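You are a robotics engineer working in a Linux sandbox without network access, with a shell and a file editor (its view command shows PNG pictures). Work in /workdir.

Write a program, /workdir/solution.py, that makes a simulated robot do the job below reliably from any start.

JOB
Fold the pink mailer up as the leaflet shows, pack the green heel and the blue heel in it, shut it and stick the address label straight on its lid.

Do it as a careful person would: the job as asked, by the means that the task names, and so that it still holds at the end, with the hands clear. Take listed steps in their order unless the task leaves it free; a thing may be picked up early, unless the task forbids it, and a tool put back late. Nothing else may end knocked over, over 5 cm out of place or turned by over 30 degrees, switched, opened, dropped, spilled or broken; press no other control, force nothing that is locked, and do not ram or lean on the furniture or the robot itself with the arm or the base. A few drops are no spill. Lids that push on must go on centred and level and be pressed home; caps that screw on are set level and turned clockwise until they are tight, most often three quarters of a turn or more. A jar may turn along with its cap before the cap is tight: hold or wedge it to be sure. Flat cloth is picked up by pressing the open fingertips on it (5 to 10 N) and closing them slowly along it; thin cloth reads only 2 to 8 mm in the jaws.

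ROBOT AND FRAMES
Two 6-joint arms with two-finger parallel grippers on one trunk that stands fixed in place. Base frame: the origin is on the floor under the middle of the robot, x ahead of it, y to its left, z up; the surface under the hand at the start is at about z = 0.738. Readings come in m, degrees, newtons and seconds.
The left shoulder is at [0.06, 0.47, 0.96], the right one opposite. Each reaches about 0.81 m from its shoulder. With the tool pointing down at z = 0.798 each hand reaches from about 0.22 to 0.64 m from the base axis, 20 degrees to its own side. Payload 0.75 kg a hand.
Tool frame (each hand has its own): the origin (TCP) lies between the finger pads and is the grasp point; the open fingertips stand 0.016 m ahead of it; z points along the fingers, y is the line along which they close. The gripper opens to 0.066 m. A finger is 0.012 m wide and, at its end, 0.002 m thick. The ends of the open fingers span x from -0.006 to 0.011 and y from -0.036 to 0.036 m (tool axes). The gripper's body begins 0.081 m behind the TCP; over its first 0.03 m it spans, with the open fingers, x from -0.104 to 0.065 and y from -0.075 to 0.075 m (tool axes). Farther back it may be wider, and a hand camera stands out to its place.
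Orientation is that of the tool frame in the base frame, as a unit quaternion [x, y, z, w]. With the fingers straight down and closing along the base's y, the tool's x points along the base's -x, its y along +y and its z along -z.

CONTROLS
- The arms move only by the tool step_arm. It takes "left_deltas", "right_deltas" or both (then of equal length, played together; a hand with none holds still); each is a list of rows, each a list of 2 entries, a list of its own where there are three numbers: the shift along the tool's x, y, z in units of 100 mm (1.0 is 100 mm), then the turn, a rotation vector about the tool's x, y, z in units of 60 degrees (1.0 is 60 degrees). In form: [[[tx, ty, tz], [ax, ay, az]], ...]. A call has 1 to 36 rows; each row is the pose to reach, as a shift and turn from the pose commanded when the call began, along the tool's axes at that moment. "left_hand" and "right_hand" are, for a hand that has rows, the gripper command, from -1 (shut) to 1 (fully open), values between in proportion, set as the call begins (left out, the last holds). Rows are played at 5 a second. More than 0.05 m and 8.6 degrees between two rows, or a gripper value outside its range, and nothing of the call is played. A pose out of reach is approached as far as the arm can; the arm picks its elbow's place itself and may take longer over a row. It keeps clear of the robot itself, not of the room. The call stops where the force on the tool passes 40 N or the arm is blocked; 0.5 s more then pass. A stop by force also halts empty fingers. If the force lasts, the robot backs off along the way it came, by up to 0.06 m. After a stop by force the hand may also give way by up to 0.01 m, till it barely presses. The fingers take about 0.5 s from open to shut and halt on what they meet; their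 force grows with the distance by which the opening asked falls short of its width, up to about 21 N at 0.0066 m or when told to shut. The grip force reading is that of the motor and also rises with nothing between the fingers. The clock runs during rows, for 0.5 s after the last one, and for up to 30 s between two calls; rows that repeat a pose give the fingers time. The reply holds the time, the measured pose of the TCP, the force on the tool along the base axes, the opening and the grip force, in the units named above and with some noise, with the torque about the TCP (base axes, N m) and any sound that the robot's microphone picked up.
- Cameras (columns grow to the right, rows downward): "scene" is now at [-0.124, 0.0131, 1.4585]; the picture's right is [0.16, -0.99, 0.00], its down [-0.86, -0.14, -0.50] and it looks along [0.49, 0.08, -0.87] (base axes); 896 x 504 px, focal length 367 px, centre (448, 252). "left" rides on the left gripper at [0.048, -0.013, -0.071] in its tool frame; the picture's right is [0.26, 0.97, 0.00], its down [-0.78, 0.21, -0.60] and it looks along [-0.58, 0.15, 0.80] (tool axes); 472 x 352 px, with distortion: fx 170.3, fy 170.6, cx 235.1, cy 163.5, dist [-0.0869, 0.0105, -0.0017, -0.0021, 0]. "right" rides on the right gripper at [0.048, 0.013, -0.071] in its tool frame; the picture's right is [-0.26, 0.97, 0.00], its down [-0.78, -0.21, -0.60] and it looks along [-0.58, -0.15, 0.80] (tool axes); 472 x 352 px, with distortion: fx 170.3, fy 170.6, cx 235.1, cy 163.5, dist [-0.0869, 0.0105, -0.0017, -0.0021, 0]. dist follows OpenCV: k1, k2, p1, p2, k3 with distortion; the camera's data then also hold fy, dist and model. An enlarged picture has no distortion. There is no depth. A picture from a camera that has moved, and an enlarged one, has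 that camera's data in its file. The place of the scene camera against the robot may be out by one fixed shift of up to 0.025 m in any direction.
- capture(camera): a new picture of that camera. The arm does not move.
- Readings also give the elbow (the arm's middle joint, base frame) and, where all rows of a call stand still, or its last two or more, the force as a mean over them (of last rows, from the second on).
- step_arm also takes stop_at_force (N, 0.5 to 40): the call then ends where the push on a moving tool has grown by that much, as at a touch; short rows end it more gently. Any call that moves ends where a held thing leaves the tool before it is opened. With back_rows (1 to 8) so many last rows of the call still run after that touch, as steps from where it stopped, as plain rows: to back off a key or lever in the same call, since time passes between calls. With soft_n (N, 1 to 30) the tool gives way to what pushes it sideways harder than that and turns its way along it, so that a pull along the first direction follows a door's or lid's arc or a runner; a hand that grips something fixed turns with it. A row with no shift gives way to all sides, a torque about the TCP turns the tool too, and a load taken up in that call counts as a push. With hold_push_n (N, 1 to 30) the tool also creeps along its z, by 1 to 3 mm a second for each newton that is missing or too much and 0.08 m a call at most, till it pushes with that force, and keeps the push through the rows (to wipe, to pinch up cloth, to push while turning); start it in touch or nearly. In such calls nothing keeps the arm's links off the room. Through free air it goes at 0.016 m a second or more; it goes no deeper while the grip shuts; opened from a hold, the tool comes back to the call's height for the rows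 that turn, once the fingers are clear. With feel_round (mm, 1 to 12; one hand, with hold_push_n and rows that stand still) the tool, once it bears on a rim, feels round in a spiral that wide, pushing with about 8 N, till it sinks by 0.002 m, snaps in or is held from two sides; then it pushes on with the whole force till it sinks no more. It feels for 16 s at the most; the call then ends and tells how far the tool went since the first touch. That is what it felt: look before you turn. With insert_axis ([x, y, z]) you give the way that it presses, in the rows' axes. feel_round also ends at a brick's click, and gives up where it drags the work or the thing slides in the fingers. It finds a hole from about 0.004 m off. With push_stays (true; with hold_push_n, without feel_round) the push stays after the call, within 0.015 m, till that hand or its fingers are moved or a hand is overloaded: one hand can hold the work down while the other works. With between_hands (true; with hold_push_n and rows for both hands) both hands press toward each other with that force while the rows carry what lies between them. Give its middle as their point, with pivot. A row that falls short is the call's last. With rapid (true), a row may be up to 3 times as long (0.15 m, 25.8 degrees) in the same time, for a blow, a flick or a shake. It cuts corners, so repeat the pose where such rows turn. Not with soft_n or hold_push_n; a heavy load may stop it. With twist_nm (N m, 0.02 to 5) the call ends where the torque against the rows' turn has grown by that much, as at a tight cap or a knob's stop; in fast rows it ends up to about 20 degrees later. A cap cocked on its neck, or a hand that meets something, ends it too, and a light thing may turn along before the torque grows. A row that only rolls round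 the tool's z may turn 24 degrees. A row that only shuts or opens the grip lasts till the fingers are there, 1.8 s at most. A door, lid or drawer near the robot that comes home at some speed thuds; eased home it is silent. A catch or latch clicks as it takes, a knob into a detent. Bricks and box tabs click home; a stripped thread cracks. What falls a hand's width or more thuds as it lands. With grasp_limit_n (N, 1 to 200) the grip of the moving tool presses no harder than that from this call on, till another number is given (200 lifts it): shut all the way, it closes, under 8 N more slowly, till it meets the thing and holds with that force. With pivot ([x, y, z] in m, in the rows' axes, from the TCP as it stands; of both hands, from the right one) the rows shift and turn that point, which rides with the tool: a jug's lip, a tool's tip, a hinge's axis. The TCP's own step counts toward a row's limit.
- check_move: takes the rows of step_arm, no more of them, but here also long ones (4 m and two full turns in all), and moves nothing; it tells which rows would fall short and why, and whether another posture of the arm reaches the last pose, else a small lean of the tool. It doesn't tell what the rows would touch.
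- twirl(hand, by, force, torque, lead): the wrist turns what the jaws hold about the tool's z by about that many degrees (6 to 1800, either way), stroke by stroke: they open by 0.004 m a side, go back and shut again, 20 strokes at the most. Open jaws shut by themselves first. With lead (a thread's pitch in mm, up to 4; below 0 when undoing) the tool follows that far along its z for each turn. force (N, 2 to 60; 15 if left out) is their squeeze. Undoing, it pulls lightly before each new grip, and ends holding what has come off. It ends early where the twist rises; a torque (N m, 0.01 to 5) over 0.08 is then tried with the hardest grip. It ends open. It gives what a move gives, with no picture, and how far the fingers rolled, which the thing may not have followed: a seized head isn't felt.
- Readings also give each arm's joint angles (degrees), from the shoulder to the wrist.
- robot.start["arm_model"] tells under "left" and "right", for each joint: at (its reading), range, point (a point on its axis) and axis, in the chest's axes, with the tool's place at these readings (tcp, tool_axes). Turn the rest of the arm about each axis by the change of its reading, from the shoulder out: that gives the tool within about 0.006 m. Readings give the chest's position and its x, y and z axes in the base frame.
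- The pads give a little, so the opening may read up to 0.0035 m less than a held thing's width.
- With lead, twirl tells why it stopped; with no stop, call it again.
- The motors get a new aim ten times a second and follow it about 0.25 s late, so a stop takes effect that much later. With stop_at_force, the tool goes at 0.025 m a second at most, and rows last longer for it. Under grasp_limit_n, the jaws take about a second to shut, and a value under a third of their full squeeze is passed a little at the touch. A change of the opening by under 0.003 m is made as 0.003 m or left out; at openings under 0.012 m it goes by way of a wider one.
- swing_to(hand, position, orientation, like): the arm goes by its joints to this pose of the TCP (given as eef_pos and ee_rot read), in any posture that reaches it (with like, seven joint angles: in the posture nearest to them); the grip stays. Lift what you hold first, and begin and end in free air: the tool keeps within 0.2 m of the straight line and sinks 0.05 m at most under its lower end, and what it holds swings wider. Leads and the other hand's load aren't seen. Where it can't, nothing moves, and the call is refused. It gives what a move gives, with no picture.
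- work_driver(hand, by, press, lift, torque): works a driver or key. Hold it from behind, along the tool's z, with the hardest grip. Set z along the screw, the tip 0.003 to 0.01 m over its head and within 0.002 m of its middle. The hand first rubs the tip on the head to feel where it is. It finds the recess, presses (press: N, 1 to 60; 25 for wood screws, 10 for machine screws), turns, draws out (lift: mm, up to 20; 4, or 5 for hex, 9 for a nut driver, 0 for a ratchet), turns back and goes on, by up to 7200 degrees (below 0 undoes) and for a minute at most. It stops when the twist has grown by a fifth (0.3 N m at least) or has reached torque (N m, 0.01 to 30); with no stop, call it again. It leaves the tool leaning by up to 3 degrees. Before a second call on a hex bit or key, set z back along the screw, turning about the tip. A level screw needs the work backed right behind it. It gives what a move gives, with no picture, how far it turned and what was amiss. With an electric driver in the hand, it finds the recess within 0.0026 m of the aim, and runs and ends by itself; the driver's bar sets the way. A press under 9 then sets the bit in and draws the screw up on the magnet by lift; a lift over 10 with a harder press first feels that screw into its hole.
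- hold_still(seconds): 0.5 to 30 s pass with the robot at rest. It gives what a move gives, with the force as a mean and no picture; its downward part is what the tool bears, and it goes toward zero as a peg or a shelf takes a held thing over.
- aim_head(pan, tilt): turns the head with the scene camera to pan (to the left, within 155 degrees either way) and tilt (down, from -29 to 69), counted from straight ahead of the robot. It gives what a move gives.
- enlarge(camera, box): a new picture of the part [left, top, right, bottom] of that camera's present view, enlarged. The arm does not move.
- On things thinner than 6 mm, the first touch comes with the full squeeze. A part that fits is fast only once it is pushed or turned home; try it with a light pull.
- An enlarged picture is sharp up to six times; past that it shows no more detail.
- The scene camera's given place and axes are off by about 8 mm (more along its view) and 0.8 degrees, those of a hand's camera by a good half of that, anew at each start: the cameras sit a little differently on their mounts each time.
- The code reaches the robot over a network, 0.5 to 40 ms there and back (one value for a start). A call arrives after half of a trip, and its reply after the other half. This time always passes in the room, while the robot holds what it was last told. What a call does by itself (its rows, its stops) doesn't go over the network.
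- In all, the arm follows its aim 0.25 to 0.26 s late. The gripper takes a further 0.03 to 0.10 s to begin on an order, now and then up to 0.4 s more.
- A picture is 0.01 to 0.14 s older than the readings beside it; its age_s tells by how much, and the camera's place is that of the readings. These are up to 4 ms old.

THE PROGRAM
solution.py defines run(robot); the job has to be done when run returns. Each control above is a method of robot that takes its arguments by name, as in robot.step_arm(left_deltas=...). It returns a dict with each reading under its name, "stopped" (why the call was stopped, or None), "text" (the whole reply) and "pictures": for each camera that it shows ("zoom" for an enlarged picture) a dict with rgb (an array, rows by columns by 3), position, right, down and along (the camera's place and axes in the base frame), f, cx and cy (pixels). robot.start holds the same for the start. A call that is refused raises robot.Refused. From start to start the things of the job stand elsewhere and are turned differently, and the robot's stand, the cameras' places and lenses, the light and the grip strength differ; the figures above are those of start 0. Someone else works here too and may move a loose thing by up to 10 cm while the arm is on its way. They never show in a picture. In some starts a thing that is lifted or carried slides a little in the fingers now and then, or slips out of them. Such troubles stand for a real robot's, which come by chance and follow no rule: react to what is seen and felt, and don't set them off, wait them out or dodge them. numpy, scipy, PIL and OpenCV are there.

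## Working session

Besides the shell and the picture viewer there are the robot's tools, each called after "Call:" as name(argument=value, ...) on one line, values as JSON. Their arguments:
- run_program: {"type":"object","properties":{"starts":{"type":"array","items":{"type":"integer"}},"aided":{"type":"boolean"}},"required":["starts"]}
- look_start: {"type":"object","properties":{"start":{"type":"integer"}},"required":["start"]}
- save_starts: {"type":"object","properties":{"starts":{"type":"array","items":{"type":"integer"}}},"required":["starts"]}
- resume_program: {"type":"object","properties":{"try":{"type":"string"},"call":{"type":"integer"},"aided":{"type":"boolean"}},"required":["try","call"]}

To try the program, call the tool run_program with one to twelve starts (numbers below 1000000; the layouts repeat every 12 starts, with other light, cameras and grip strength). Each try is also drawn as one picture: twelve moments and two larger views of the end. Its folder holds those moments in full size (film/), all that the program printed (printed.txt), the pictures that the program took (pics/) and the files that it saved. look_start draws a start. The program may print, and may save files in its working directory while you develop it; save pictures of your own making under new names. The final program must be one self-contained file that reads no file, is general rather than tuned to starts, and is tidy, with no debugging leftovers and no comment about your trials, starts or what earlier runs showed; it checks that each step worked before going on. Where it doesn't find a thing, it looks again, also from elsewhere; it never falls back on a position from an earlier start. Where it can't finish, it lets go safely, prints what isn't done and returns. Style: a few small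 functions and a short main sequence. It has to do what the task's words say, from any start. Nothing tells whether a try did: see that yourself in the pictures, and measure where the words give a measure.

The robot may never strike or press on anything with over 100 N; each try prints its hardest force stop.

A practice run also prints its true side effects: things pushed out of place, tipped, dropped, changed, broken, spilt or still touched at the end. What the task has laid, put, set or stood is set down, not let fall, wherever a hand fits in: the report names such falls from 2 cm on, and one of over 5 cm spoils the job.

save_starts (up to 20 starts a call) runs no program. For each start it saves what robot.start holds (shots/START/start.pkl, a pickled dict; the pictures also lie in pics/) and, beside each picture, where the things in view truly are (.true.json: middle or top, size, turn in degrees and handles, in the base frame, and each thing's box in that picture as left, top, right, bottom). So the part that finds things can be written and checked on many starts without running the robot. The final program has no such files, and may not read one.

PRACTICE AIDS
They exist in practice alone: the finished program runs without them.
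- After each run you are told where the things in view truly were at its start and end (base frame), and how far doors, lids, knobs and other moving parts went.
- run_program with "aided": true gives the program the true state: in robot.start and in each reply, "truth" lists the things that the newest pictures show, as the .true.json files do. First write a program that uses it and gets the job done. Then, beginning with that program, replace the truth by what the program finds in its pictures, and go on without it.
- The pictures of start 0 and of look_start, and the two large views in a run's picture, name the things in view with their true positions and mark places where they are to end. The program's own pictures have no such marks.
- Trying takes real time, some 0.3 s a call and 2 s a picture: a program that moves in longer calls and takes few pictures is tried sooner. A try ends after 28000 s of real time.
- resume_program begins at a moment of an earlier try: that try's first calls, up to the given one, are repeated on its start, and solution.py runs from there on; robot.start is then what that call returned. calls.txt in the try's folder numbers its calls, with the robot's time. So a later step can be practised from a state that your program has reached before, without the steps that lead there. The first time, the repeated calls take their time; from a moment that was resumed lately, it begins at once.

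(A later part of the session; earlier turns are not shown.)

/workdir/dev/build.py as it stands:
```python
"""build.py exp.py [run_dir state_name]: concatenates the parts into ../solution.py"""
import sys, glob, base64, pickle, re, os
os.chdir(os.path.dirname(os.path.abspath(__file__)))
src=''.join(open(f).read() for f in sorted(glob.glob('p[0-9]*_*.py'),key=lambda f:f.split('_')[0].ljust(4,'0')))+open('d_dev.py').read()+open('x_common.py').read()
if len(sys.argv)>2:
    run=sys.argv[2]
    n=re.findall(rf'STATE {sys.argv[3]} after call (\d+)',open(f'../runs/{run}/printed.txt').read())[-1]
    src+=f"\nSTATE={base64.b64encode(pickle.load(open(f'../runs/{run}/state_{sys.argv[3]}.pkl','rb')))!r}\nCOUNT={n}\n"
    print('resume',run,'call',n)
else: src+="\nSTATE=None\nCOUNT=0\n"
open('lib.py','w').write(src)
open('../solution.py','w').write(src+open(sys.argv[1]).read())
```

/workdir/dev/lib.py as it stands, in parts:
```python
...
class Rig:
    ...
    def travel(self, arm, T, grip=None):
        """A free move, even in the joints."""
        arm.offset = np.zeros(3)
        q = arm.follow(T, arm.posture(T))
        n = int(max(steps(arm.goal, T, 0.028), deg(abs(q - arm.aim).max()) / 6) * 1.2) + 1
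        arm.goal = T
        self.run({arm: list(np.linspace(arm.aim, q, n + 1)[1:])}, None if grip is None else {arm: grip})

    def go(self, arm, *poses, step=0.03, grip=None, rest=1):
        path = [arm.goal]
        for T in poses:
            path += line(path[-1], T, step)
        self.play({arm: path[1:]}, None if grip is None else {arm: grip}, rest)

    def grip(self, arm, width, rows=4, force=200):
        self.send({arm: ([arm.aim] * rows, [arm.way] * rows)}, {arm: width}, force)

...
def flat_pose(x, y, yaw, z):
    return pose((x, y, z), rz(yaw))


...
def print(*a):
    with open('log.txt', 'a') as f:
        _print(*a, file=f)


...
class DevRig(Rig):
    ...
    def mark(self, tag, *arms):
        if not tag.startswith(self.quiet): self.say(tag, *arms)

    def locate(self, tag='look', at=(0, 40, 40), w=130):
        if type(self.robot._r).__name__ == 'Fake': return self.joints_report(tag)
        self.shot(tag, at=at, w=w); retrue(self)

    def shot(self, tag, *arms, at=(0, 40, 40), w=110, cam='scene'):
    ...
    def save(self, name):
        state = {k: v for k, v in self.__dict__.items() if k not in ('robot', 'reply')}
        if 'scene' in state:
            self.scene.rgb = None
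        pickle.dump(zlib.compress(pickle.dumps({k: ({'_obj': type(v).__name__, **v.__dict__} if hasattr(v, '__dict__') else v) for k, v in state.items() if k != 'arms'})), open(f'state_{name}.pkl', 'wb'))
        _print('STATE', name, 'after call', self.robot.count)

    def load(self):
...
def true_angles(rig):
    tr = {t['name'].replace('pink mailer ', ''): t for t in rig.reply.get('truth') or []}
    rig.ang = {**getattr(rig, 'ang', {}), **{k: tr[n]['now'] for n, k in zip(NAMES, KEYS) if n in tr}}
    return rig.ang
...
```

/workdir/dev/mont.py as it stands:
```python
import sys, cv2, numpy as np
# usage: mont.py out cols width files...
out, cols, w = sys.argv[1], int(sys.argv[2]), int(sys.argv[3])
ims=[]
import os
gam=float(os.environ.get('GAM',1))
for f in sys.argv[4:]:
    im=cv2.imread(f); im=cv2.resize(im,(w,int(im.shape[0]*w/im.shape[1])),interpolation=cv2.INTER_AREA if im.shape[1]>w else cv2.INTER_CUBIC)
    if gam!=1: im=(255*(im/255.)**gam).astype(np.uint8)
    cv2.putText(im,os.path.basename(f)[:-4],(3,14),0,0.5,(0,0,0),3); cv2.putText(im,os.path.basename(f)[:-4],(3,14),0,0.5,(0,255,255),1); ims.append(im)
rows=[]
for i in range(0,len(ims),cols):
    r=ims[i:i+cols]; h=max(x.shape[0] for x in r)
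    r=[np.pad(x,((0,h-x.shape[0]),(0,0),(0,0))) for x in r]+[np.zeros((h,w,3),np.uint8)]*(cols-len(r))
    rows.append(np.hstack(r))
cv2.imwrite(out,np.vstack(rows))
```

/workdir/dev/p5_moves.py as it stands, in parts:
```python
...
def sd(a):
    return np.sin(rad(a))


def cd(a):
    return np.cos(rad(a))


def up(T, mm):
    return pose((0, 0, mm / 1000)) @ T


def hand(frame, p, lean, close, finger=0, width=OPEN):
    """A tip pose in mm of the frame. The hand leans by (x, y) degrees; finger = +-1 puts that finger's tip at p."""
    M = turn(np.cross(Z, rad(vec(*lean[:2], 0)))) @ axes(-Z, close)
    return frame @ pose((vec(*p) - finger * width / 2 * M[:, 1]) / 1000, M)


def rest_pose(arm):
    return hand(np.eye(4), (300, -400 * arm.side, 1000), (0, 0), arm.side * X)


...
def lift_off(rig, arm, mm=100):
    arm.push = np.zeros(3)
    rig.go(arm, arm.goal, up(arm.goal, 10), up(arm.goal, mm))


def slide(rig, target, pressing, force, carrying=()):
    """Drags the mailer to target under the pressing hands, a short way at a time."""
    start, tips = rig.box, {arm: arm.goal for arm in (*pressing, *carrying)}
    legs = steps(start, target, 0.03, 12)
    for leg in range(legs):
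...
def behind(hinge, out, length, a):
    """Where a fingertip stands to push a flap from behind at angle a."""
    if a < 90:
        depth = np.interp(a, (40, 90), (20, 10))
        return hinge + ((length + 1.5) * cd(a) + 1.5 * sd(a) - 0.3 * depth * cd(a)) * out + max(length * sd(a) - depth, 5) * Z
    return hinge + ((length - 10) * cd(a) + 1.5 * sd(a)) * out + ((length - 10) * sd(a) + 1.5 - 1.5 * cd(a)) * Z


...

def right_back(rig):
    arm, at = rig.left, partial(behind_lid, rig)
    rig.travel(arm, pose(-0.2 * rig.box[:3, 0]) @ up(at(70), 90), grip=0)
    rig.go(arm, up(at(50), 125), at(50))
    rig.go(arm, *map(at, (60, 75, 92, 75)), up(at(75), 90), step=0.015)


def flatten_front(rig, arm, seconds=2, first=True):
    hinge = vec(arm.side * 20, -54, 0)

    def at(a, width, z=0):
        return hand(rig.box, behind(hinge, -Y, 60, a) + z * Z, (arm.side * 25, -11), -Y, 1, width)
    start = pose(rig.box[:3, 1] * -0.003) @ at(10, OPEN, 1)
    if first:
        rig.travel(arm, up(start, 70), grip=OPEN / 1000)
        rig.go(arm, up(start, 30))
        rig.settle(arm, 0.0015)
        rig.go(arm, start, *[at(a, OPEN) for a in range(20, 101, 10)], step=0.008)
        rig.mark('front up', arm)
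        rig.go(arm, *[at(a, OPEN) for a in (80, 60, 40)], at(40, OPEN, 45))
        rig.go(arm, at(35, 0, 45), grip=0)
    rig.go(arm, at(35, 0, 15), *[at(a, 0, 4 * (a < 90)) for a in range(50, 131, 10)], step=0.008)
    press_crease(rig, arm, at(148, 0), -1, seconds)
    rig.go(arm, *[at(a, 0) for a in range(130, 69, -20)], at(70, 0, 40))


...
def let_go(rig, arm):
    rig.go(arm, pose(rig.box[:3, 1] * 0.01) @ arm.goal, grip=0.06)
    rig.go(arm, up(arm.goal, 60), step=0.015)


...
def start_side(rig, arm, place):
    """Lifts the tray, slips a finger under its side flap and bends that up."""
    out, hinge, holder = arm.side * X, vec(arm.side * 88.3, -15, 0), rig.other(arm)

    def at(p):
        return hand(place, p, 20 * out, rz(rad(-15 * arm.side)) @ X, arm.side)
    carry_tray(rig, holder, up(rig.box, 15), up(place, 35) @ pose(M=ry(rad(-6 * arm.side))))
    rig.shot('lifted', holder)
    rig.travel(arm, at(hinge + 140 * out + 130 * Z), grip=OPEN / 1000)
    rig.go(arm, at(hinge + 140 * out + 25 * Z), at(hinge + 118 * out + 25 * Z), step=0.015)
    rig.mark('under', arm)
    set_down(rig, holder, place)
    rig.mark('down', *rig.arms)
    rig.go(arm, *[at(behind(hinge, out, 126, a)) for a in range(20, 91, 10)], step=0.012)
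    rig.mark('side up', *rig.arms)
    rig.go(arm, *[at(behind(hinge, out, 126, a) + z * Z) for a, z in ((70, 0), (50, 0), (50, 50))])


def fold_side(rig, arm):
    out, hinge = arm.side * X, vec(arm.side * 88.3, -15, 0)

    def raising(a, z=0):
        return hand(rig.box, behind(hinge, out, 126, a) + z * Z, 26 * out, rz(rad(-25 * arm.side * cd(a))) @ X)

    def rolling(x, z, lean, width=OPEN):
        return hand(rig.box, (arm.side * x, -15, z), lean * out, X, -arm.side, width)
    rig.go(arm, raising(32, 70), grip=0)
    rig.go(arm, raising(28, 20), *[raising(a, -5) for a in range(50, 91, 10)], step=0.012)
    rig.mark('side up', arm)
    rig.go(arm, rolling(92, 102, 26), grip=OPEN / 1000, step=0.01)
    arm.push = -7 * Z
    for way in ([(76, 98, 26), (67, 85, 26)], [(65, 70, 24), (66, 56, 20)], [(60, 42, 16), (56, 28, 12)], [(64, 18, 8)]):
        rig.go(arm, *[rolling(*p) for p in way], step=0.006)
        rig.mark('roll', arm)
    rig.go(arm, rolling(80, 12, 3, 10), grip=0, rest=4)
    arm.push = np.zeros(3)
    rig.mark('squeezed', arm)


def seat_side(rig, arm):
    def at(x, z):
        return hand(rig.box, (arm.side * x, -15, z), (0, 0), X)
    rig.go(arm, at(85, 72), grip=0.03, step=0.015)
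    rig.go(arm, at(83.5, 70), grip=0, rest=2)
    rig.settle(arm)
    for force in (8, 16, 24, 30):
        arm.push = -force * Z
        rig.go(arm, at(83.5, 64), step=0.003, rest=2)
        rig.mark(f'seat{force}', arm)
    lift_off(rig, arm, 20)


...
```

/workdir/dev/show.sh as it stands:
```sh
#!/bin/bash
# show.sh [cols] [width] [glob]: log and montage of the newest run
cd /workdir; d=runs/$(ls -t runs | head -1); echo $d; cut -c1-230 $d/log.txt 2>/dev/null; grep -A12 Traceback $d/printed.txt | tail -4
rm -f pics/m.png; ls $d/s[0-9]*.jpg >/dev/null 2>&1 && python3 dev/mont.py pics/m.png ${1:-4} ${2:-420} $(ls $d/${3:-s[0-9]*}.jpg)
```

```bash
cd /workdir/dev
python3 - <<'EOF'
s=open('p5_moves.py').read()
a=s.index('def right_back'); b=s.index('def flatten_front')
s=s[:a]+'''def right_back(rig, arm, close):
    """Stands the back wall upright by a push on the lid's wing."""
    def at(a, x=100):
        return hand(rig.box, (arm.side * x, 64 + 135 * cd(a), 135 * sd(a)), (arm.side * 26, 0), close)
    rig.go(arm, at(52, 165), grip=0)
    rig.go(arm, *map(at, (52, 70, 94, 70)), at(70, 165), step=0.015)


'''+s[b:]
s=s.replace("arm.push = -7 * Z","arm.push = -4 * Z")
open('p5_moves.py','w').write(s)
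EOF
cat > e18.py <<'EOF'

@guarded
def run(rig, L, R):
    z = rig.box[2, 3]; rig.quiet = ('leg', 'landed', 'carry', 'press ', 'ear', 'front up', 'opened', 'behind', 'side up')
    right_back(rig, R, X); rig.locate('nudged')
    fold_side(rig, R); rig.save('m'); seat_side(rig, R); rig.locate('seated')
    if true_angles(rig).get(('outer', 1), 90) < 80: return
    rig.go(R, hand(rig.box, (85, -15, 14), (0, 0), X), grip=.03, step=.015); rig.grip(R, 0)
    L.push = np.zeros(3); let_go(rig, L); rig.locate('free'); rig.save('n')
    start_side(rig, L, flat_pose(.35, .12, -np.pi / 2, z)); rig.locate('started')
    fold_side(rig, L); rig.save('o'); seat_side(rig, L); rig.locate('seated'); rig.save('p'); rig.shot('l', cam='left')
EOF
python3 build.py e18.py 046_start3 l && python3 dry.py 12 2>&1 | tail -12 | grep -v STATE
```

```text
resume 046_start3 call 297
# nudged r q3>40 |q4|<25 q5 54..66 q6 -149..-127 q2<56
# seated r q3>46 |q4|<35 q5 30..80 q6 -144..-114 q2<56
# free l q3>122 |q4|<23 q5 26..37 q6 118..124 q2<19
# free r q3>47 |q4|<1 q5 71..78 q6 -114..-114 q2<58
# started l q3>115 |q4|<35 q5 33..53 q6 -171..119 q2<15
# started r q3>49 |q4|<4 q5 64..73 q6 -117..-114 q2<58
# seated l q3>111 |q4|<38 q5 32..53 q6 -171..-136 q2<26
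dry ok, s 90.4
```

Call:
resume_program(try="046_start3", call=297, aided=true)

```text
start 3: the program ran to its end; ended at 537 s after 23 calls; force stops 0; side effects: sp box front is still touched; sp box left front ear is still touched; picture: runs/049_start3/film.png
truly, at the start (base frame, m): pink mailer middle [0.337, 0.037, 0.745], turned -104.0 degrees; green heel middle [0.36, 0.385, 0.753], turned -7.0 degrees; pink mailer inside top [0.341, 0.036, 0.747], turned -104.0 degrees; blue heel middle [0.531, 0.244, 0.753], turned 15.0 degrees; address label middle [0.428, -0.192, 0.819], turned -121.0 degrees; pink mailer right outer wall middle [0.308, -0.078, 0.745], turned to -0.0 degrees (shut 90.0, open 0.0); pink mailer right back ear middle [0.391, -0.089, 0.745], turned to 0.0 degrees (shut 90.0, open 0.0); pink mailer right wall top middle [0.3, -0.111, 0.745], turned to 0.0 degrees (shut 90.0, open 0.0); pink mailer back wall middle [0.419, 0.016, 0.745], turned to -0.0 degrees (shut 90.0, open 0.0); pink mailer right inner wall middle [0.292, -0.143, 0.745], turned to 0.0 degrees (shut 90.0, open 0.0); pink mailer right front ear middle [0.23, -0.048, 0.745], turned to -0.0 degrees (shut 90.0, open 0.0); pink mailer right lid wing middle [0.476, -0.101, 0.745], turned to 0.0 degrees (shut 90.0, open 0.0); pink mailer front wall middle [0.256, 0.058, 0.745], turned to 0.0 degrees (shut 90.0, open 0.0); pink mailer lid middle [0.5, -0.004, 0.745], turned to -0.0 degrees (shut 90.0, open 0.0); label feeder middle [0.469, -0.217, 0.781], turned -121.0 degrees; pink mailer left back ear middle [0.445, 0.122, 0.745], turned to 0.0 degrees (shut 90.0, open 0.0)
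truly, at the end (base frame, m): pink mailer middle [0.349, 0.12, 0.745], turned -90.0 degrees; green heel middle [0.359, 0.501, 0.753], turned 0.0 degrees; pink mailer inside top [0.353, 0.12, 0.747], turned -90.0 degrees; blue heel middle [0.458, 0.501, 0.753], turned 1.0 degrees; address label middle [0.428, -0.192, 0.819], turned -121.0 degrees; pink mailer left front ear middle [0.298, 0.181, 0.774], turned to 172.0 degrees (shut 90.0, open 0.0); pink mailer front wall middle [0.294, 0.12, 0.775], turned to 88.6 degrees (shut 90.0, open 0.0); pink mailer right front ear middle [0.318, 0.034, 0.775], turned to 88.5 degrees (shut 90.0, open 0.0); pink mailer right lid wing middle [0.407, 0.02, 0.859], turned to 1.4 degrees (shut 90.0, open 0.0); pink mailer right back ear middle [0.381, 0.031, 0.776], turned to 81.1 degrees (shut 90.0, open 0.0); pink mailer left outer wall middle [0.349, 0.239, 0.746], turned to 0.7 degrees (shut 90.0, open 0.0); pink mailer left back ear middle [0.381, 0.209, 0.776], turned to 79.8 degrees (shut 90.0, open 0.0); pink mailer right outer wall middle [0.349, 0.003, 0.756], turned to 19.8 degrees (shut 90.0, open 0.0); pink mailer right wall top middle [0.349, -0.029, 0.767], turned to -0.4 degrees (shut 90.0, open 0.0); pink mailer lid middle [0.407, 0.12, 0.859], turned to 1.4 degrees (shut 90.0, open 0.0); pink mailer left wall top middle [0.349, 0.273, 0.746], turned to 0.8 degrees (shut 90.0, open 0.0)
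truly, parts that move: pink mailer right outer wall turns from 90 (shut) to 0 (open) degrees: -0 at the start, -0 to 35.9 on the way, 19.8 at the end; pink mailer right back ear turns from 90 (shut) to 0 (open) degrees: 0 at the start, 0 to 81.1 on the way, 81.1 at the end; pink mailer right wall top turns from 90 (shut) to 0 (open) degrees: 0 at the start, -0.7 to 1.2 on the way, -0.4 at the end; pink mailer back wall turns from 90 (shut) to 0 (open) degrees: -0 at the start, -0 to 87.5 on the way, 87.2 at the end; pink mailer right inner wall turns from 90 (shut) to 0 (open) degrees: 0 at the start, 0 to 3 on the way, 3 at the end; pink mailer right front ear turns from 90 (shut) to 0 (open) degrees: -0 at the start, -0 to 91.8 on the way, 88.5 at the end; pink mailer right lid wing turns from 90 (shut) to 0 (open) degrees: 0 at the start, -0.9 to 1.4 on the way, 1.4 at the end; pink mailer front wall turns from 90 (shut) to 0 (open) degrees: 0 at the start, 0 to 88.6 on the way, 88.6 at the end
STATE m after call 308
```

```bash
cd /workdir && dev/show.sh 3 520
```

```text
runs/049_start3
nudged | F88 B88 L2 lfe172 lbe80 lo1 lt1 ri1 rw1 | off 0.0 0.0 0.0
roll | r (97,-15,67) m(1,0,-3) F(6,-3,1) w65.5 g0.1 | F88 lfe172 lbe80 lo1 lt1 rfe92 rbe81 ro26 rt-1 ri3 rw1 | off -0.3 0.0 0.6
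roll | r (98,-14,42) m(1,1,-3) F(7,-3,1) w65.5 g0.1 | F88 lfe172 lbe80 lo1 lt1 rfe92 rbe81 ro26 rt-1 ri3 rw1 | off -0.3 0.0 0.6
roll | r (89,-14,19) m(1,1,-2) F(8,-4,2) w65.5 g0.0 | F88 lfe172 lbe80 lo1 lt1 rfe92 rbe81 ro14 ri3 rw1 | off -0.3 0.0 0.6
roll | r (97,-15,12) m(0,0,-2) F(6,-4,2) w65.5 g0.0 | F88 lfe172 lbe80 lo1 lt1 rfe92 rbe81 ro5 ri3 rw1 | off -0.3 0.0 0.6
squeezed | r (86,-14,11) m(1,1,0) F(10,-5,4) w2.1 g31.7 | F88 B87 lfe172 lbe80 lo1 lt1 rfe91 rbe81 ro20 ri3 | off 0.1 -0.8 0.3
seat8 | r (86,-16,58) m(2,-1,-6) F(-2,1,3) w0.0 g25.1 | F88 lfe172 lbe80 lo1 lt1 rfe91 rbe81 ro20 ri3 rw1 | off 0.0 -0.7 0.3
seat16 | r (86,-17,55) m(3,-2,-9) F(-4,1,7) w0.0 g24.2 | F88 lfe172 lbe80 lo1 lt1 rfe91 rbe81 ro20 ri3 rw1 | off 0.0 -0.7 0.3
seat24 | r (87,-17,55) m(3,-2,-9) F(-3,3,11) w0.0 g24.2 | F88 lfe172 lbe80 lo1 lt1 rfe90 rbe81 ro20 ri3 rw1 | off 0.0 -0.7 0.3
seat30 | r (87,-16,55) m(4,-1,-9) F(-1,2,14) w0.0 g24.2 | F88 lfe172 lbe80 lo1 lt1 rfe89 rbe81 ro20 ri3 rw1 | off -0.0 -1.0 0.6
seated | F89 L1 lfe172 lbe80 lo1 lt1 rfe88 rbe81 ro20 rw1 | off -0.0 -1.0 0.6
```

```bash
cd /workdir/dev && python3 - <<'EOF'
s=open('p5_moves.py').read()
s=s.replace("rig.go(arm, *[at(behind(hinge, out, 126, a)) for a in range(20, 91, 10)], step=0.012)","rig.go(arm, *[at(behind(hinge, out, 126, a)) for a in range(20, 101, 10)], step=0.012)")
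s=s.replace("""raising(32, 70), grip=0)
    rig.go(arm, raising(28, 20),""","""raising(22, 90), grip=0)
    rig.go(arm, raising(22, 28),""")
open('p5_moves.py','w').write(s)
import json,numpy as np
print('max y of feeder/label by x band (mm)')
xs=np.arange(280,461,20); print(xs)
for i in range(12):
    d=json.load(open(f'../shots/{i}/pics/000_scene.true.json')); T=d.get('things',d)
    P=[]
    for t in T:
        if 'label' in t['name']:
            a=np.radians(t['yaw']); g=np.stack(np.meshgrid(np.linspace(-.5,.5,60)*t['size'][0],np.linspace(-.5,.5,60)*t['size'][1]),-1).reshape(-1,2)
            P.append(g@np.array([[np.cos(a),np.sin(a)],[-np.sin(a),np.cos(a)]])+t['centre'][:2])
    P=np.vstack(P)*1000
    print(i,[int(P[abs(P[:,0]-x)<10,1].max()) if (abs(P[:,0]-x)<10).any() else '' for x in xs])
EOF
python3 build.py e18.py 046_start3 l && python3 dry.py 12 2>&1 | tail -1
```

```text
max y of feeder/label by x band (mm)
[280 300 320 340 360 380 400 420 440 460]
0 ['', '', '', '', '', '', '', '', '', '']
1 ['', '', '', '', '', -184, -162, -157, -152, -148]
2 ['', '', '', '', '', -86, -68, -67, -66, -65]
3 ['', '', '', '', '', -188, -154, -137, -135, -136]
4 ['', '', '', '', '', '', -95, -95, -95, -95]
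5 ['', '', '', '', '', '', -184, -181, -178, -175]
6 ['', '', '', '', '', '', '', -134, -111, -115]
7 ['', '', -164, -145, -144, -143, -142, -141, -140, -139]
8 ['', '', '', '', -147, -85, -86, -92, -98, -105]
9 ['', '', '', '', '', '', '', '', -196, -134]
10 ['', '', '', '', '', '', '', '', -128, -117]
11 ['', '', '', '', '', '', -105, -101, -97, -94]
resume 046_start3 call 297
dry ok, s 92.0
```

Call:
resume_program(try="046_start3", call=297, aided=true)

```text
start 3: the program ran to its end; ended at 597 s after 57 calls; force stops 0; side effects: sp box right side is still touched; sp box right inner is still touched; sp box left inner is still touched; picture: runs/050_start3/film.png
truly, at the start (base frame, m): pink mailer middle [0.337, 0.037, 0.745], turned -104.0 degrees; green heel middle [0.36, 0.385, 0.753], turned -7.0 degrees; pink mailer inside top [0.341, 0.036, 0.747], turned -104.0 degrees; blue heel middle [0.531, 0.244, 0.753], turned 15.0 degrees; address label middle [0.428, -0.192, 0.819], turned -121.0 degrees; pink mailer right outer wall middle [0.308, -0.078, 0.745], turned to -0.0 degrees (shut 90.0, open 0.0); pink mailer right back ear middle [0.391, -0.089, 0.745], turned to 0.0 degrees (shut 90.0, open 0.0); pink mailer right wall top middle [0.3, -0.111, 0.745], turned to 0.0 degrees (shut 90.0, open 0.0); pink mailer back wall middle [0.419, 0.016, 0.745], turned to -0.0 degrees (shut 90.0, open 0.0); pink mailer right inner wall middle [0.292, -0.143, 0.745], turned to 0.0 degrees (shut 90.0, open 0.0); pink mailer right front ear middle [0.23, -0.048, 0.745], turned to -0.0 degrees (shut 90.0, open 0.0); pink mailer right lid wing middle [0.476, -0.101, 0.745], turned to 0.0 degrees (shut 90.0, open 0.0); pink mailer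 front wall middle [0.256, 0.058, 0.745], turned to 0.0 degrees (shut 90.0, open 0.0); pink mailer lid middle [0.5, -0.004, 0.745], turned to -0.0 degrees (shut 90.0, open 0.0); label feeder middle [0.469, -0.217, 0.781], turned -121.0 degrees; pink mailer left back ear middle [0.445, 0.122, 0.745], turned to 0.0 degrees (shut 90.0, open 0.0)
truly, at the end (base frame, m): pink mailer middle [0.347, 0.124, 0.745], turned -90.0 degrees; green heel middle [0.359, 0.501, 0.753], turned 0.0 degrees; pink mailer inside top [0.351, 0.124, 0.747], turned -90.0 degrees; blue heel middle [0.458, 0.501, 0.753], turned 1.0 degrees; address label middle [0.428, -0.192, 0.819], turned -121.0 degrees; pink mailer right front ear middle [0.316, 0.039, 0.775], turned to 89.5 degrees (shut 90.0, open 0.0); pink mailer right outer wall middle [0.347, 0.035, 0.776], turned to 89.6 degrees (shut 90.0, open 0.0); pink mailer right inner wall middle [0.347, 0.042, 0.776], turned to 89.7 degrees (shut 90.0, open 0.0); pink mailer left inner wall middle [0.348, 0.217, 0.817], turned to 36.0 degrees (shut 90.0, open 0.0); pink mailer right wall top middle [0.347, 0.039, 0.806], turned to 90.8 degrees (shut 90.0, open 0.0); pink mailer right back ear middle [0.378, 0.039, 0.775], turned to 89.5 degrees (shut 90.0, open 0.0); pink mailer left wall top middle [0.348, 0.245, 0.799], turned to 58.5 degrees (shut 90.0, open 0.0); pink mailer left front ear middle [0.317, 0.208, 0.775], turned to 93.0 degrees (shut 90.0, open 0.0); pink mailer left lid wing middle [0.404, 0.223, 0.859], turned to 0.0 degrees (shut 90.0, open 0.0); pink mailer left outer wall middle [0.348, 0.229, 0.771], turned to 56.4 degrees (shut 90.0, open 0.0); pink mailer left back ear middle [0.379, 0.21, 0.775], turned to 85.7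 degrees (shut 90.0, open 0.0)
truly, parts that move: pink mailer right outer wall turns from 90 (shut) to 0 (open) degrees: -0 at the start, -0 to 90.4 on the way, 89.6 at the end; pink mailer right back ear turns from 90 (shut) to 0 (open) degrees: 0 at the start, 0 to 92.5 on the way, 89.5 at the end; pink mailer right wall top turns from 90 (shut) to 0 (open) degrees: 0 at the start, 0 to 96.7 on the way, 90.8 at the end; pink mailer back wall turns from 90 (shut) to 0 (open) degrees: -0 at the start, -0 to 88 on the way, 88 at the end; pink mailer right inner wall turns from 90 (shut) to 0 (open) degrees: 0 at the start, 0 to 107 on the way, 89.7 at the end; pink mailer right front ear turns from 90 (shut) to 0 (open) degrees: -0 at the start, -0 to 91.8 on the way, 89.5 at the end; pink mailer right lid wing turns from 90 (shut) to 0 (open) degrees: 0 at the start, -0.9 to 1.4 on the way, 1.4 at the end; pink mailer front wall turns from 90 (shut) to 0 (open) degrees: 0 at the start, 0 to 89.4 on the way, 89.4 at the end
STATE m after call 308
STATE n after call 325
STATE o after call 343
STATE p after call 353
```

```bash
cd /workdir && dev/show.sh 3 520
```

```text
runs/050_start3
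nudged | F88 B88 L2 lfe172 lbe80 lo1 lt1 ri1 rw1 | off 0.0 0.0 0.0
roll | r (96,-13,72) m(-1,2,1) F(6,-3,4) w66.0 g0.1 | F88 lfe172 lbe80 lo1 lt1 rfe92 rbe90 ro90 rt36 ri13 rw1 | off -1.1 0.7 0.9
roll | r (94,-13,49) m(-3,2,4) F(6,-3,6) w66.0 g0.1 | F88 lfe172 lbe80 lo1 lt1 rfe92 rbe92 ro87 rt89 ri13 rw1 | off -1.1 0.7 0.9
roll | r (87,-14,22) m(-1,1,1) F(6,-3,3) w66.0 g0.0 | F88 lfe172 lbe80 lo1 lt1 rfe92 rbe90 ro89 rt95 ri47 rw1 | off -1.1 0.7 0.9
roll | r (95,-14,14) m(-1,1,0) F(6,-4,2) w66.0 g0.0 | F88 lfe172 lbe80 lo1 lt1 rfe89 rbe89 ro89 rt97 ri61 rw1 | off -1.1 0.7 0.9
squeezed | r (87,-14,16) m(2,1,4) F(15,-8,11) w8.5 g32.2 | F87 B85 lfe172 lbe80 lt1 rfe90 rbe90 ro90 rt73 ri107 | off 0.1 0.0 0.5
   ! heard: click, click
seat8 | r (85,-16,65) m(2,-1,1) F(-5,2,16) w0.0 g22.3 | F87 lfe172 lbe80 lt1 rfe90 rbe90 ro90 rt84 ri96 rw1 | off 0.3 0.1 0.6
seat16 | r (85,-16,65) m(2,-1,1) F(2,-2,16) w0.0 g22.0 | F87 lfe172 lbe80 lt1 rfe90 rbe90 ro90 rt84 ri96 rw1 | off -0.1 0.0 0.6
seat24 | r (85,-16,64) m(2,-1,0) F(2,-2,18) w0.0 g22.4 | F87 lfe172 lbe80 lt1 rfe90 rbe90 ro90 rt88 ri93 rw1 | off -0.1 0.0 0.6
seat30 | r (85,-16,64) m(2,-1,0) F(1,-1,20) w0.0 g22.5 | F87 lfe172 lbe80 lt1 rfe90 rbe90 ro90 rt90 ri90 rw1 | off -0.1 0.0 0.6
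seated | F87 lfe172 lbe80 lt1 rfe89 rbe89 ro90 rt89 ri90 rw1 | off -0.1 0.0 0.6
free | F87 B88 lfe104 lbe80 rfe90 rbe90 ro90 rt90 ri91 rw1 | off 0.0 -0.1 0.2
lifted | r (88,-16,12) m(3,-1,-2) F(-8,6,-4) w8.3 g31.8 | F88 B88 lfe104 lbe80 rfe90 rbe90 ro90 rt90 ri91 | off 2.0 -0.2 -0.3 t5
under | l (-178,-5,-19) m(-2,1,-1) F(-6,-4,1) w66.0 g0.4 | F88 lfe104 lbe80 lo-2 rfe90 rbe90 ro90 rt90 ri91 | off 3.4 0.2 0.2 t5
down | l (-177,-5,35) m(-1,1,-1) F(-3,-4,2) w66.0 g0.0 | r (88,-16,14) m(3,0,0) F(0,0,19) w8.3 g32.0 | F88 lfe104 lbe80 lo11 lt6 li6 rfe90 rbe90 ro90 rt90 ri91 | off 1.7 -0.0 0.0
started | F88 B88 lt1 li1 rfe90 rbe90 ro90 rt90 ri91 rw1 | off 1.9 0.0 -0.0
roll | l (-97,-15,71) m(0,0,0) F(-4,-4,6) w65.8 g0.5 | lfe104 lbe90 lo90 lt40 li13 rfe90 rbe90 ro90 rt90 ri91 | off -0.6 -0.0 0.0
roll | l (-94,-13,48) m(3,2,3) F(-2,-4,11) w66.0 g1.4 | lfe110 lbe89 lo89 lt92 li12 rfe90 rbe90 ro90 rt90 ri91 | off -0.6 -0.0 0.0
roll | l (-89,-15,19) m(-1,0,-2) F(-3,-3,3) w65.8 g0.6 | F89 lfe91 lbe89 lo89 lt98 li48 rfe90 rbe90 ro90 rt90 ri91 | off -0.9 -0.0 0.0
roll | l (-97,-15,12) m(0,0,-1) F(-2,-4,3) w65.8 g1.0 | F89 lfe90 lbe89 lo89 lt98 li62 rfe90 rbe90 ro90 rt90 ri91 | off -0.9 -0.0 0.0
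squeezed | l (-84,-16,15) m(1,-1,3) F(-6,-8,12) w23.5 g32.1 | F89 lfe89 lbe89 lo89 lt94 li68 rfe90 rbe90 ro90 rt90 ri90 | off -6.9 -1.8 -1.0
seat8 | l (-85,-16,65) m(-1,-1,1) F(-1,-1,13) w0.0 g22.2 | lfe89 lbe88 lo57 lt71 li45 rfe90 rbe90 ro90 rt91 ri90 | off -5.9 -2.7 -0.3
seat16 | l (-84,-16,64) m(-1,-1,0) F(0,0,21) w0.0 g22.1 | lfe91 lbe90 lo58 lt66 li51 rfe90 rbe90 ro90 rt91 ri90 | off -5.9 -2.7 -0.3
seat24 | l (-84,-16,64) m(-1,-1,0) F(-1,0,24) w0.0 g22.0 | lfe92 lbe91 lo58 lt64 li53 rfe90 rbe90 ro90 rt91 ri90 | off -5.9 -2.7 -0.3
seat30 | l (-84,-16,64) m(0,-1,0) F(1,1,26) w0.0 g22.6 | lfe93 lbe92 lo58 lt64 li53 rfe90 rbe90 ro90 rt91 ri90 | off -5.9 -2.7 -0.3
seated | lfe93 lbe86 lo56 lt58 li36 rfe90 rbe90 ro90 rt91 ri90 | off -5.9 -2.7 -0.3
l | lfe93 lbe86 lo56 lt58 li36 rfe90 rbe90 ro90 rt91 ri90 | off 0.0 0.0 0.0
```

```bash
cd /workdir/dev
python3 - <<'EOF'
s=open('p5_moves.py').read()
s=s.replace("""[(64, 18, 8)]):""","""[(60, 13, -5)]):""")
s=s.replace("""    rig.go(arm, rolling(80, 12, 3, 10), grip=0, rest=4)
    arm.push = np.zeros(3)
    rig.mark('squeezed', arm)
""","""    arm.push = np.zeros(3)
    rig.go(arm, rolling(80, 15, -5, 10), grip=0, rest=4)
    rig.mark('squeezed', arm)
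    arm.push = -16 * Z
    rig.go(arm, rolling(80, 10, 0, 10), step=0.002, rest=2)
    rig.mark('pulled', arm)
    arm.push = np.zeros(3)
""")
s=s.replace("for force in (8, 16, 24, 30):","for force in (12, 26):")
open('p5_moves.py','w').write(s)
EOF
cat > e18.py <<'EOF'

@guarded
def run(rig, L, R):
    z = rig.box[2, 3]; rig.quiet = ('leg', 'landed', 'carry', 'press ', 'ear', 'front up', 'opened', 'behind', 'side up', 'under', 'down')
    start_side(rig, L, flat_pose(.35, .12, -np.pi / 2, z)); rig.locate('started')
    fold_side(rig, L); rig.save('o'); seat_side(rig, L); rig.locate('seated')
    R.push = np.zeros(3); rig.grip(R, .03); rig.go(R, up(R.goal, 120)); rig.travel(R, rest_pose(R)); rig.go(L, up(L.goal, 60)); rig.travel(L, rest_pose(L)); rig.locate('done'); rig.save('p')
    rig.shot('feeder', at=(310, 80, 75), w=70)
EOF
python3 build.py e18.py 050_start3 n && python3 dry.py 12 2>&1 | tail -1
```

```text
resume 050_start3 call 325
dry ok, s 78.0
```

Call:
resume_program(try="050_start3", call=325, aided=true)

```text
start 3: the program ran to its end; ended at 623 s after 37 calls; force stops 0; side effects: none; picture: runs/051_start3/film.png
truly, at the start (base frame, m): pink mailer middle [0.337, 0.037, 0.745], turned -104.0 degrees; green heel middle [0.36, 0.385, 0.753], turned -7.0 degrees; pink mailer inside top [0.341, 0.036, 0.747], turned -104.0 degrees; blue heel middle [0.531, 0.244, 0.753], turned 15.0 degrees; address label middle [0.428, -0.192, 0.819], turned -121.0 degrees; pink mailer right outer wall middle [0.308, -0.078, 0.745], turned to -0.0 degrees (shut 90.0, open 0.0); pink mailer right back ear middle [0.391, -0.089, 0.745], turned to 0.0 degrees (shut 90.0, open 0.0); pink mailer right wall top middle [0.3, -0.111, 0.745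], turned to 0.0 degrees (shut 90.0, open 0.0); pink mailer back wall middle [0.419, 0.016, 0.745], turned to -0.0 degrees (shut 90.0, open 0.0); pink mailer right inner wall middle [0.292, -0.143, 0.745], turned to 0.0 degrees (shut 90.0, open 0.0); pink mailer right front ear middle [0.23, -0.048, 0.745], turned to -0.0 degrees (shut 90.0, open 0.0); pink mailer right lid wing middle [0.476, -0.101, 0.745], turned to 0.0 degrees (shut 90.0, open 0.0); pink mailer front wall middle [0.256, 0.058, 0.745], turned to 0.0 degrees (shut 90.0, open 0.0); pink mailer lid middle [0.5, -0.004, 0.745], turned to -0.0 degrees (shut 90.0, open 0.0); label feeder middle [0.469, -0.217, 0.781], turned -121.0 degrees; pink mailer left back ear middle [0.445, 0.122, 0.745], turned to 0.0 degrees (shut 90.0, open 0.0)
truly, at the end (base frame, m): pink mailer middle [0.349, 0.123, 0.745], turned -90.0 degrees; green heel middle [0.359, 0.501, 0.753], turned 0.0 degrees; pink mailer inside top [0.353, 0.123, 0.747], turned -90.0 degrees; blue heel middle [0.458, 0.501, 0.753], turned 1.0 degrees; address label middle [0.428, -0.192, 0.819], turned -121.0 degrees; pink mailer left lid wing middle [0.408, 0.222, 0.859], turned to 0.0 degrees (shut 90.0, open 0.0); medium bare heel middle [0.266, -0.399, 0.753], turned 70.0 degrees; large bare heel middle [0.371, -0.399, 0.755], turned -75.0 degrees; long divider middle [0.381, -0.474, 0.761], turned 0.0 degrees; long divider middle [0.382, -0.504, 0.761], turned 0.0 degrees; pink mailer left wall top middle [0.35, 0.208, 0.808], turned to 69.5 degrees (shut 90.0, open 0.0); short divider middle [0.382, -0.534, 0.761], turned 0.0 degrees; divider rack middle [0.382, -0.519, 0.751], turned -90.0 degrees; short divider middle [0.382, -0.564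, 0.761], turned 0.0 degrees; pink mailer tuck flap middle [0.402, 0.122, 0.937], turned to 16.6 degrees (shut 90.0, open 0.0); pink mailer left front ear middle [0.319, 0.208, 0.775], turned to 89.5 degrees (shut 90.0, open 0.0)
truly, parts that move: pink mailer right outer wall turns from 90 (shut) to 0 (open) degrees: -0 at the start, -0 to 90.4 on the way, 89.5 at the end; pink mailer right back ear turns from 90 (shut) to 0 (open) degrees: 0 at the start, 0 to 92.5 on the way, 89.4 at the end; pink mailer right wall top turns from 90 (shut) to 0 (open) degrees: 0 at the start, 0 to 96.7 on the way, 88.9 at the end; pink mailer back wall turns from 90 (shut) to 0 (open) degrees: -0 at the start, -0 to 88 on the way, 87.6 at the end; pink mailer right inner wall turns from 90 (shut) to 0 (open) degrees: 0 at the start, 0 to 107 on the way, 90.4 at the end; pink mailer right front ear turns from 90 (shut) to 0 (open) degrees: -0 at the start, -0 to 91.8 on the way, 89.5 at the end; pink mailer right lid wing turns from 90 (shut) to 0 (open) degrees: 0 at the start, -0.9 to 1.4 on the way, 1.3 at the end; pink mailer front wall turns from 90 (shut) to 0 (open) degrees: 0 at the start, 0 to 89.6 on the way, 89.6 at the end
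STATE o after call 344
STATE p after call 361
```

```bash
cd /workdir && dev/show.sh 3 520
```

```text
runs/051_start3
lifted | r (88,-16,12) m(3,-1,-2) F(-9,4,-3) w8.3 g31.7 | F88 B88 lfe104 lbe80 rfe90 rbe90 ro90 rt90 ri91 | off 1.5 -0.8 -0.2 t5
started | F88 B88 lt1 li1 rfe90 rbe90 ro90 rt90 ri91 rw1 | off 1.7 -0.1 0.2
roll | l (-97,-14,71) m(0,1,0) F(-3,-3,4) w65.8 g0.5 | lfe104 lbe90 lo90 lt40 li13 rfe90 rbe90 ro90 rt90 ri91 | off -0.3 0.1 -0.2
roll | l (-94,-13,48) m(3,2,4) F(-3,-4,10) w66.0 g1.2 | lfe108 lbe89 lo88 lt92 li12 rfe90 rbe90 ro90 rt90 ri91 | off -0.3 0.1 -0.2
roll | l (-88,-16,20) m(0,-1,-2) F(-3,-4,3) w65.8 g0.8 | F90 lfe91 lbe89 lo89 lt98 li48 rfe90 rbe90 ro90 rt90 ri91 | off -0.7 0.1 -0.2
roll | l (-92,-15,15) m(1,0,-1) F(-4,-4,3) w65.8 g0.9 | F90 lfe90 lbe89 lo89 lt98 li59 rfe90 rbe90 ro90 rt90 ri91 | off -0.7 0.1 -0.2
squeezed | l (-89,-15,15) m(-4,0,0) F(-8,-5,4) w8.7 g31.8 | F90 lfe90 lbe90 lo90 lt72 li108 rfe90 rbe90 ro90 rt90 ri90 | off -4.4 -0.7 -0.5
pulled | l (-89,-15,14) m(-4,0,4) F(-3,1,14) w8.3 g32.3 | F90 lfe90 lbe90 lo90 lt71 li109 rfe90 rbe90 ro90 rt90 ri90 | off -4.4 -0.7 -0.5
seat12 | l (-84,-16,65) m(0,-1,1) F(-1,-1,20) w0.0 g24.0 | lfe90 lbe90 lo90 lt69 li110 rfe90 rbe90 ro90 rt90 ri90 | off -4.3 -0.6 -0.5
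seat26 | l (-84,-15,65) m(0,0,1) F(-2,-1,26) w0.0 g23.7 | lfe90 lbe90 lo90 lt69 li109 rfe90 rbe90 ro90 rt90 ri90 | off -4.3 -0.6 -0.5
seated | lfe90 lbe90 lo90 lt70 li109 rfe90 rbe90 ro90 rt90 ri90 | off -4.3 -0.6 -0.5
done | T17 lfe90 lt70 | off -0.3 -0.3 0.3
feeder | T17 lfe90 lt70 | off 0.0 0.0 0.0
```

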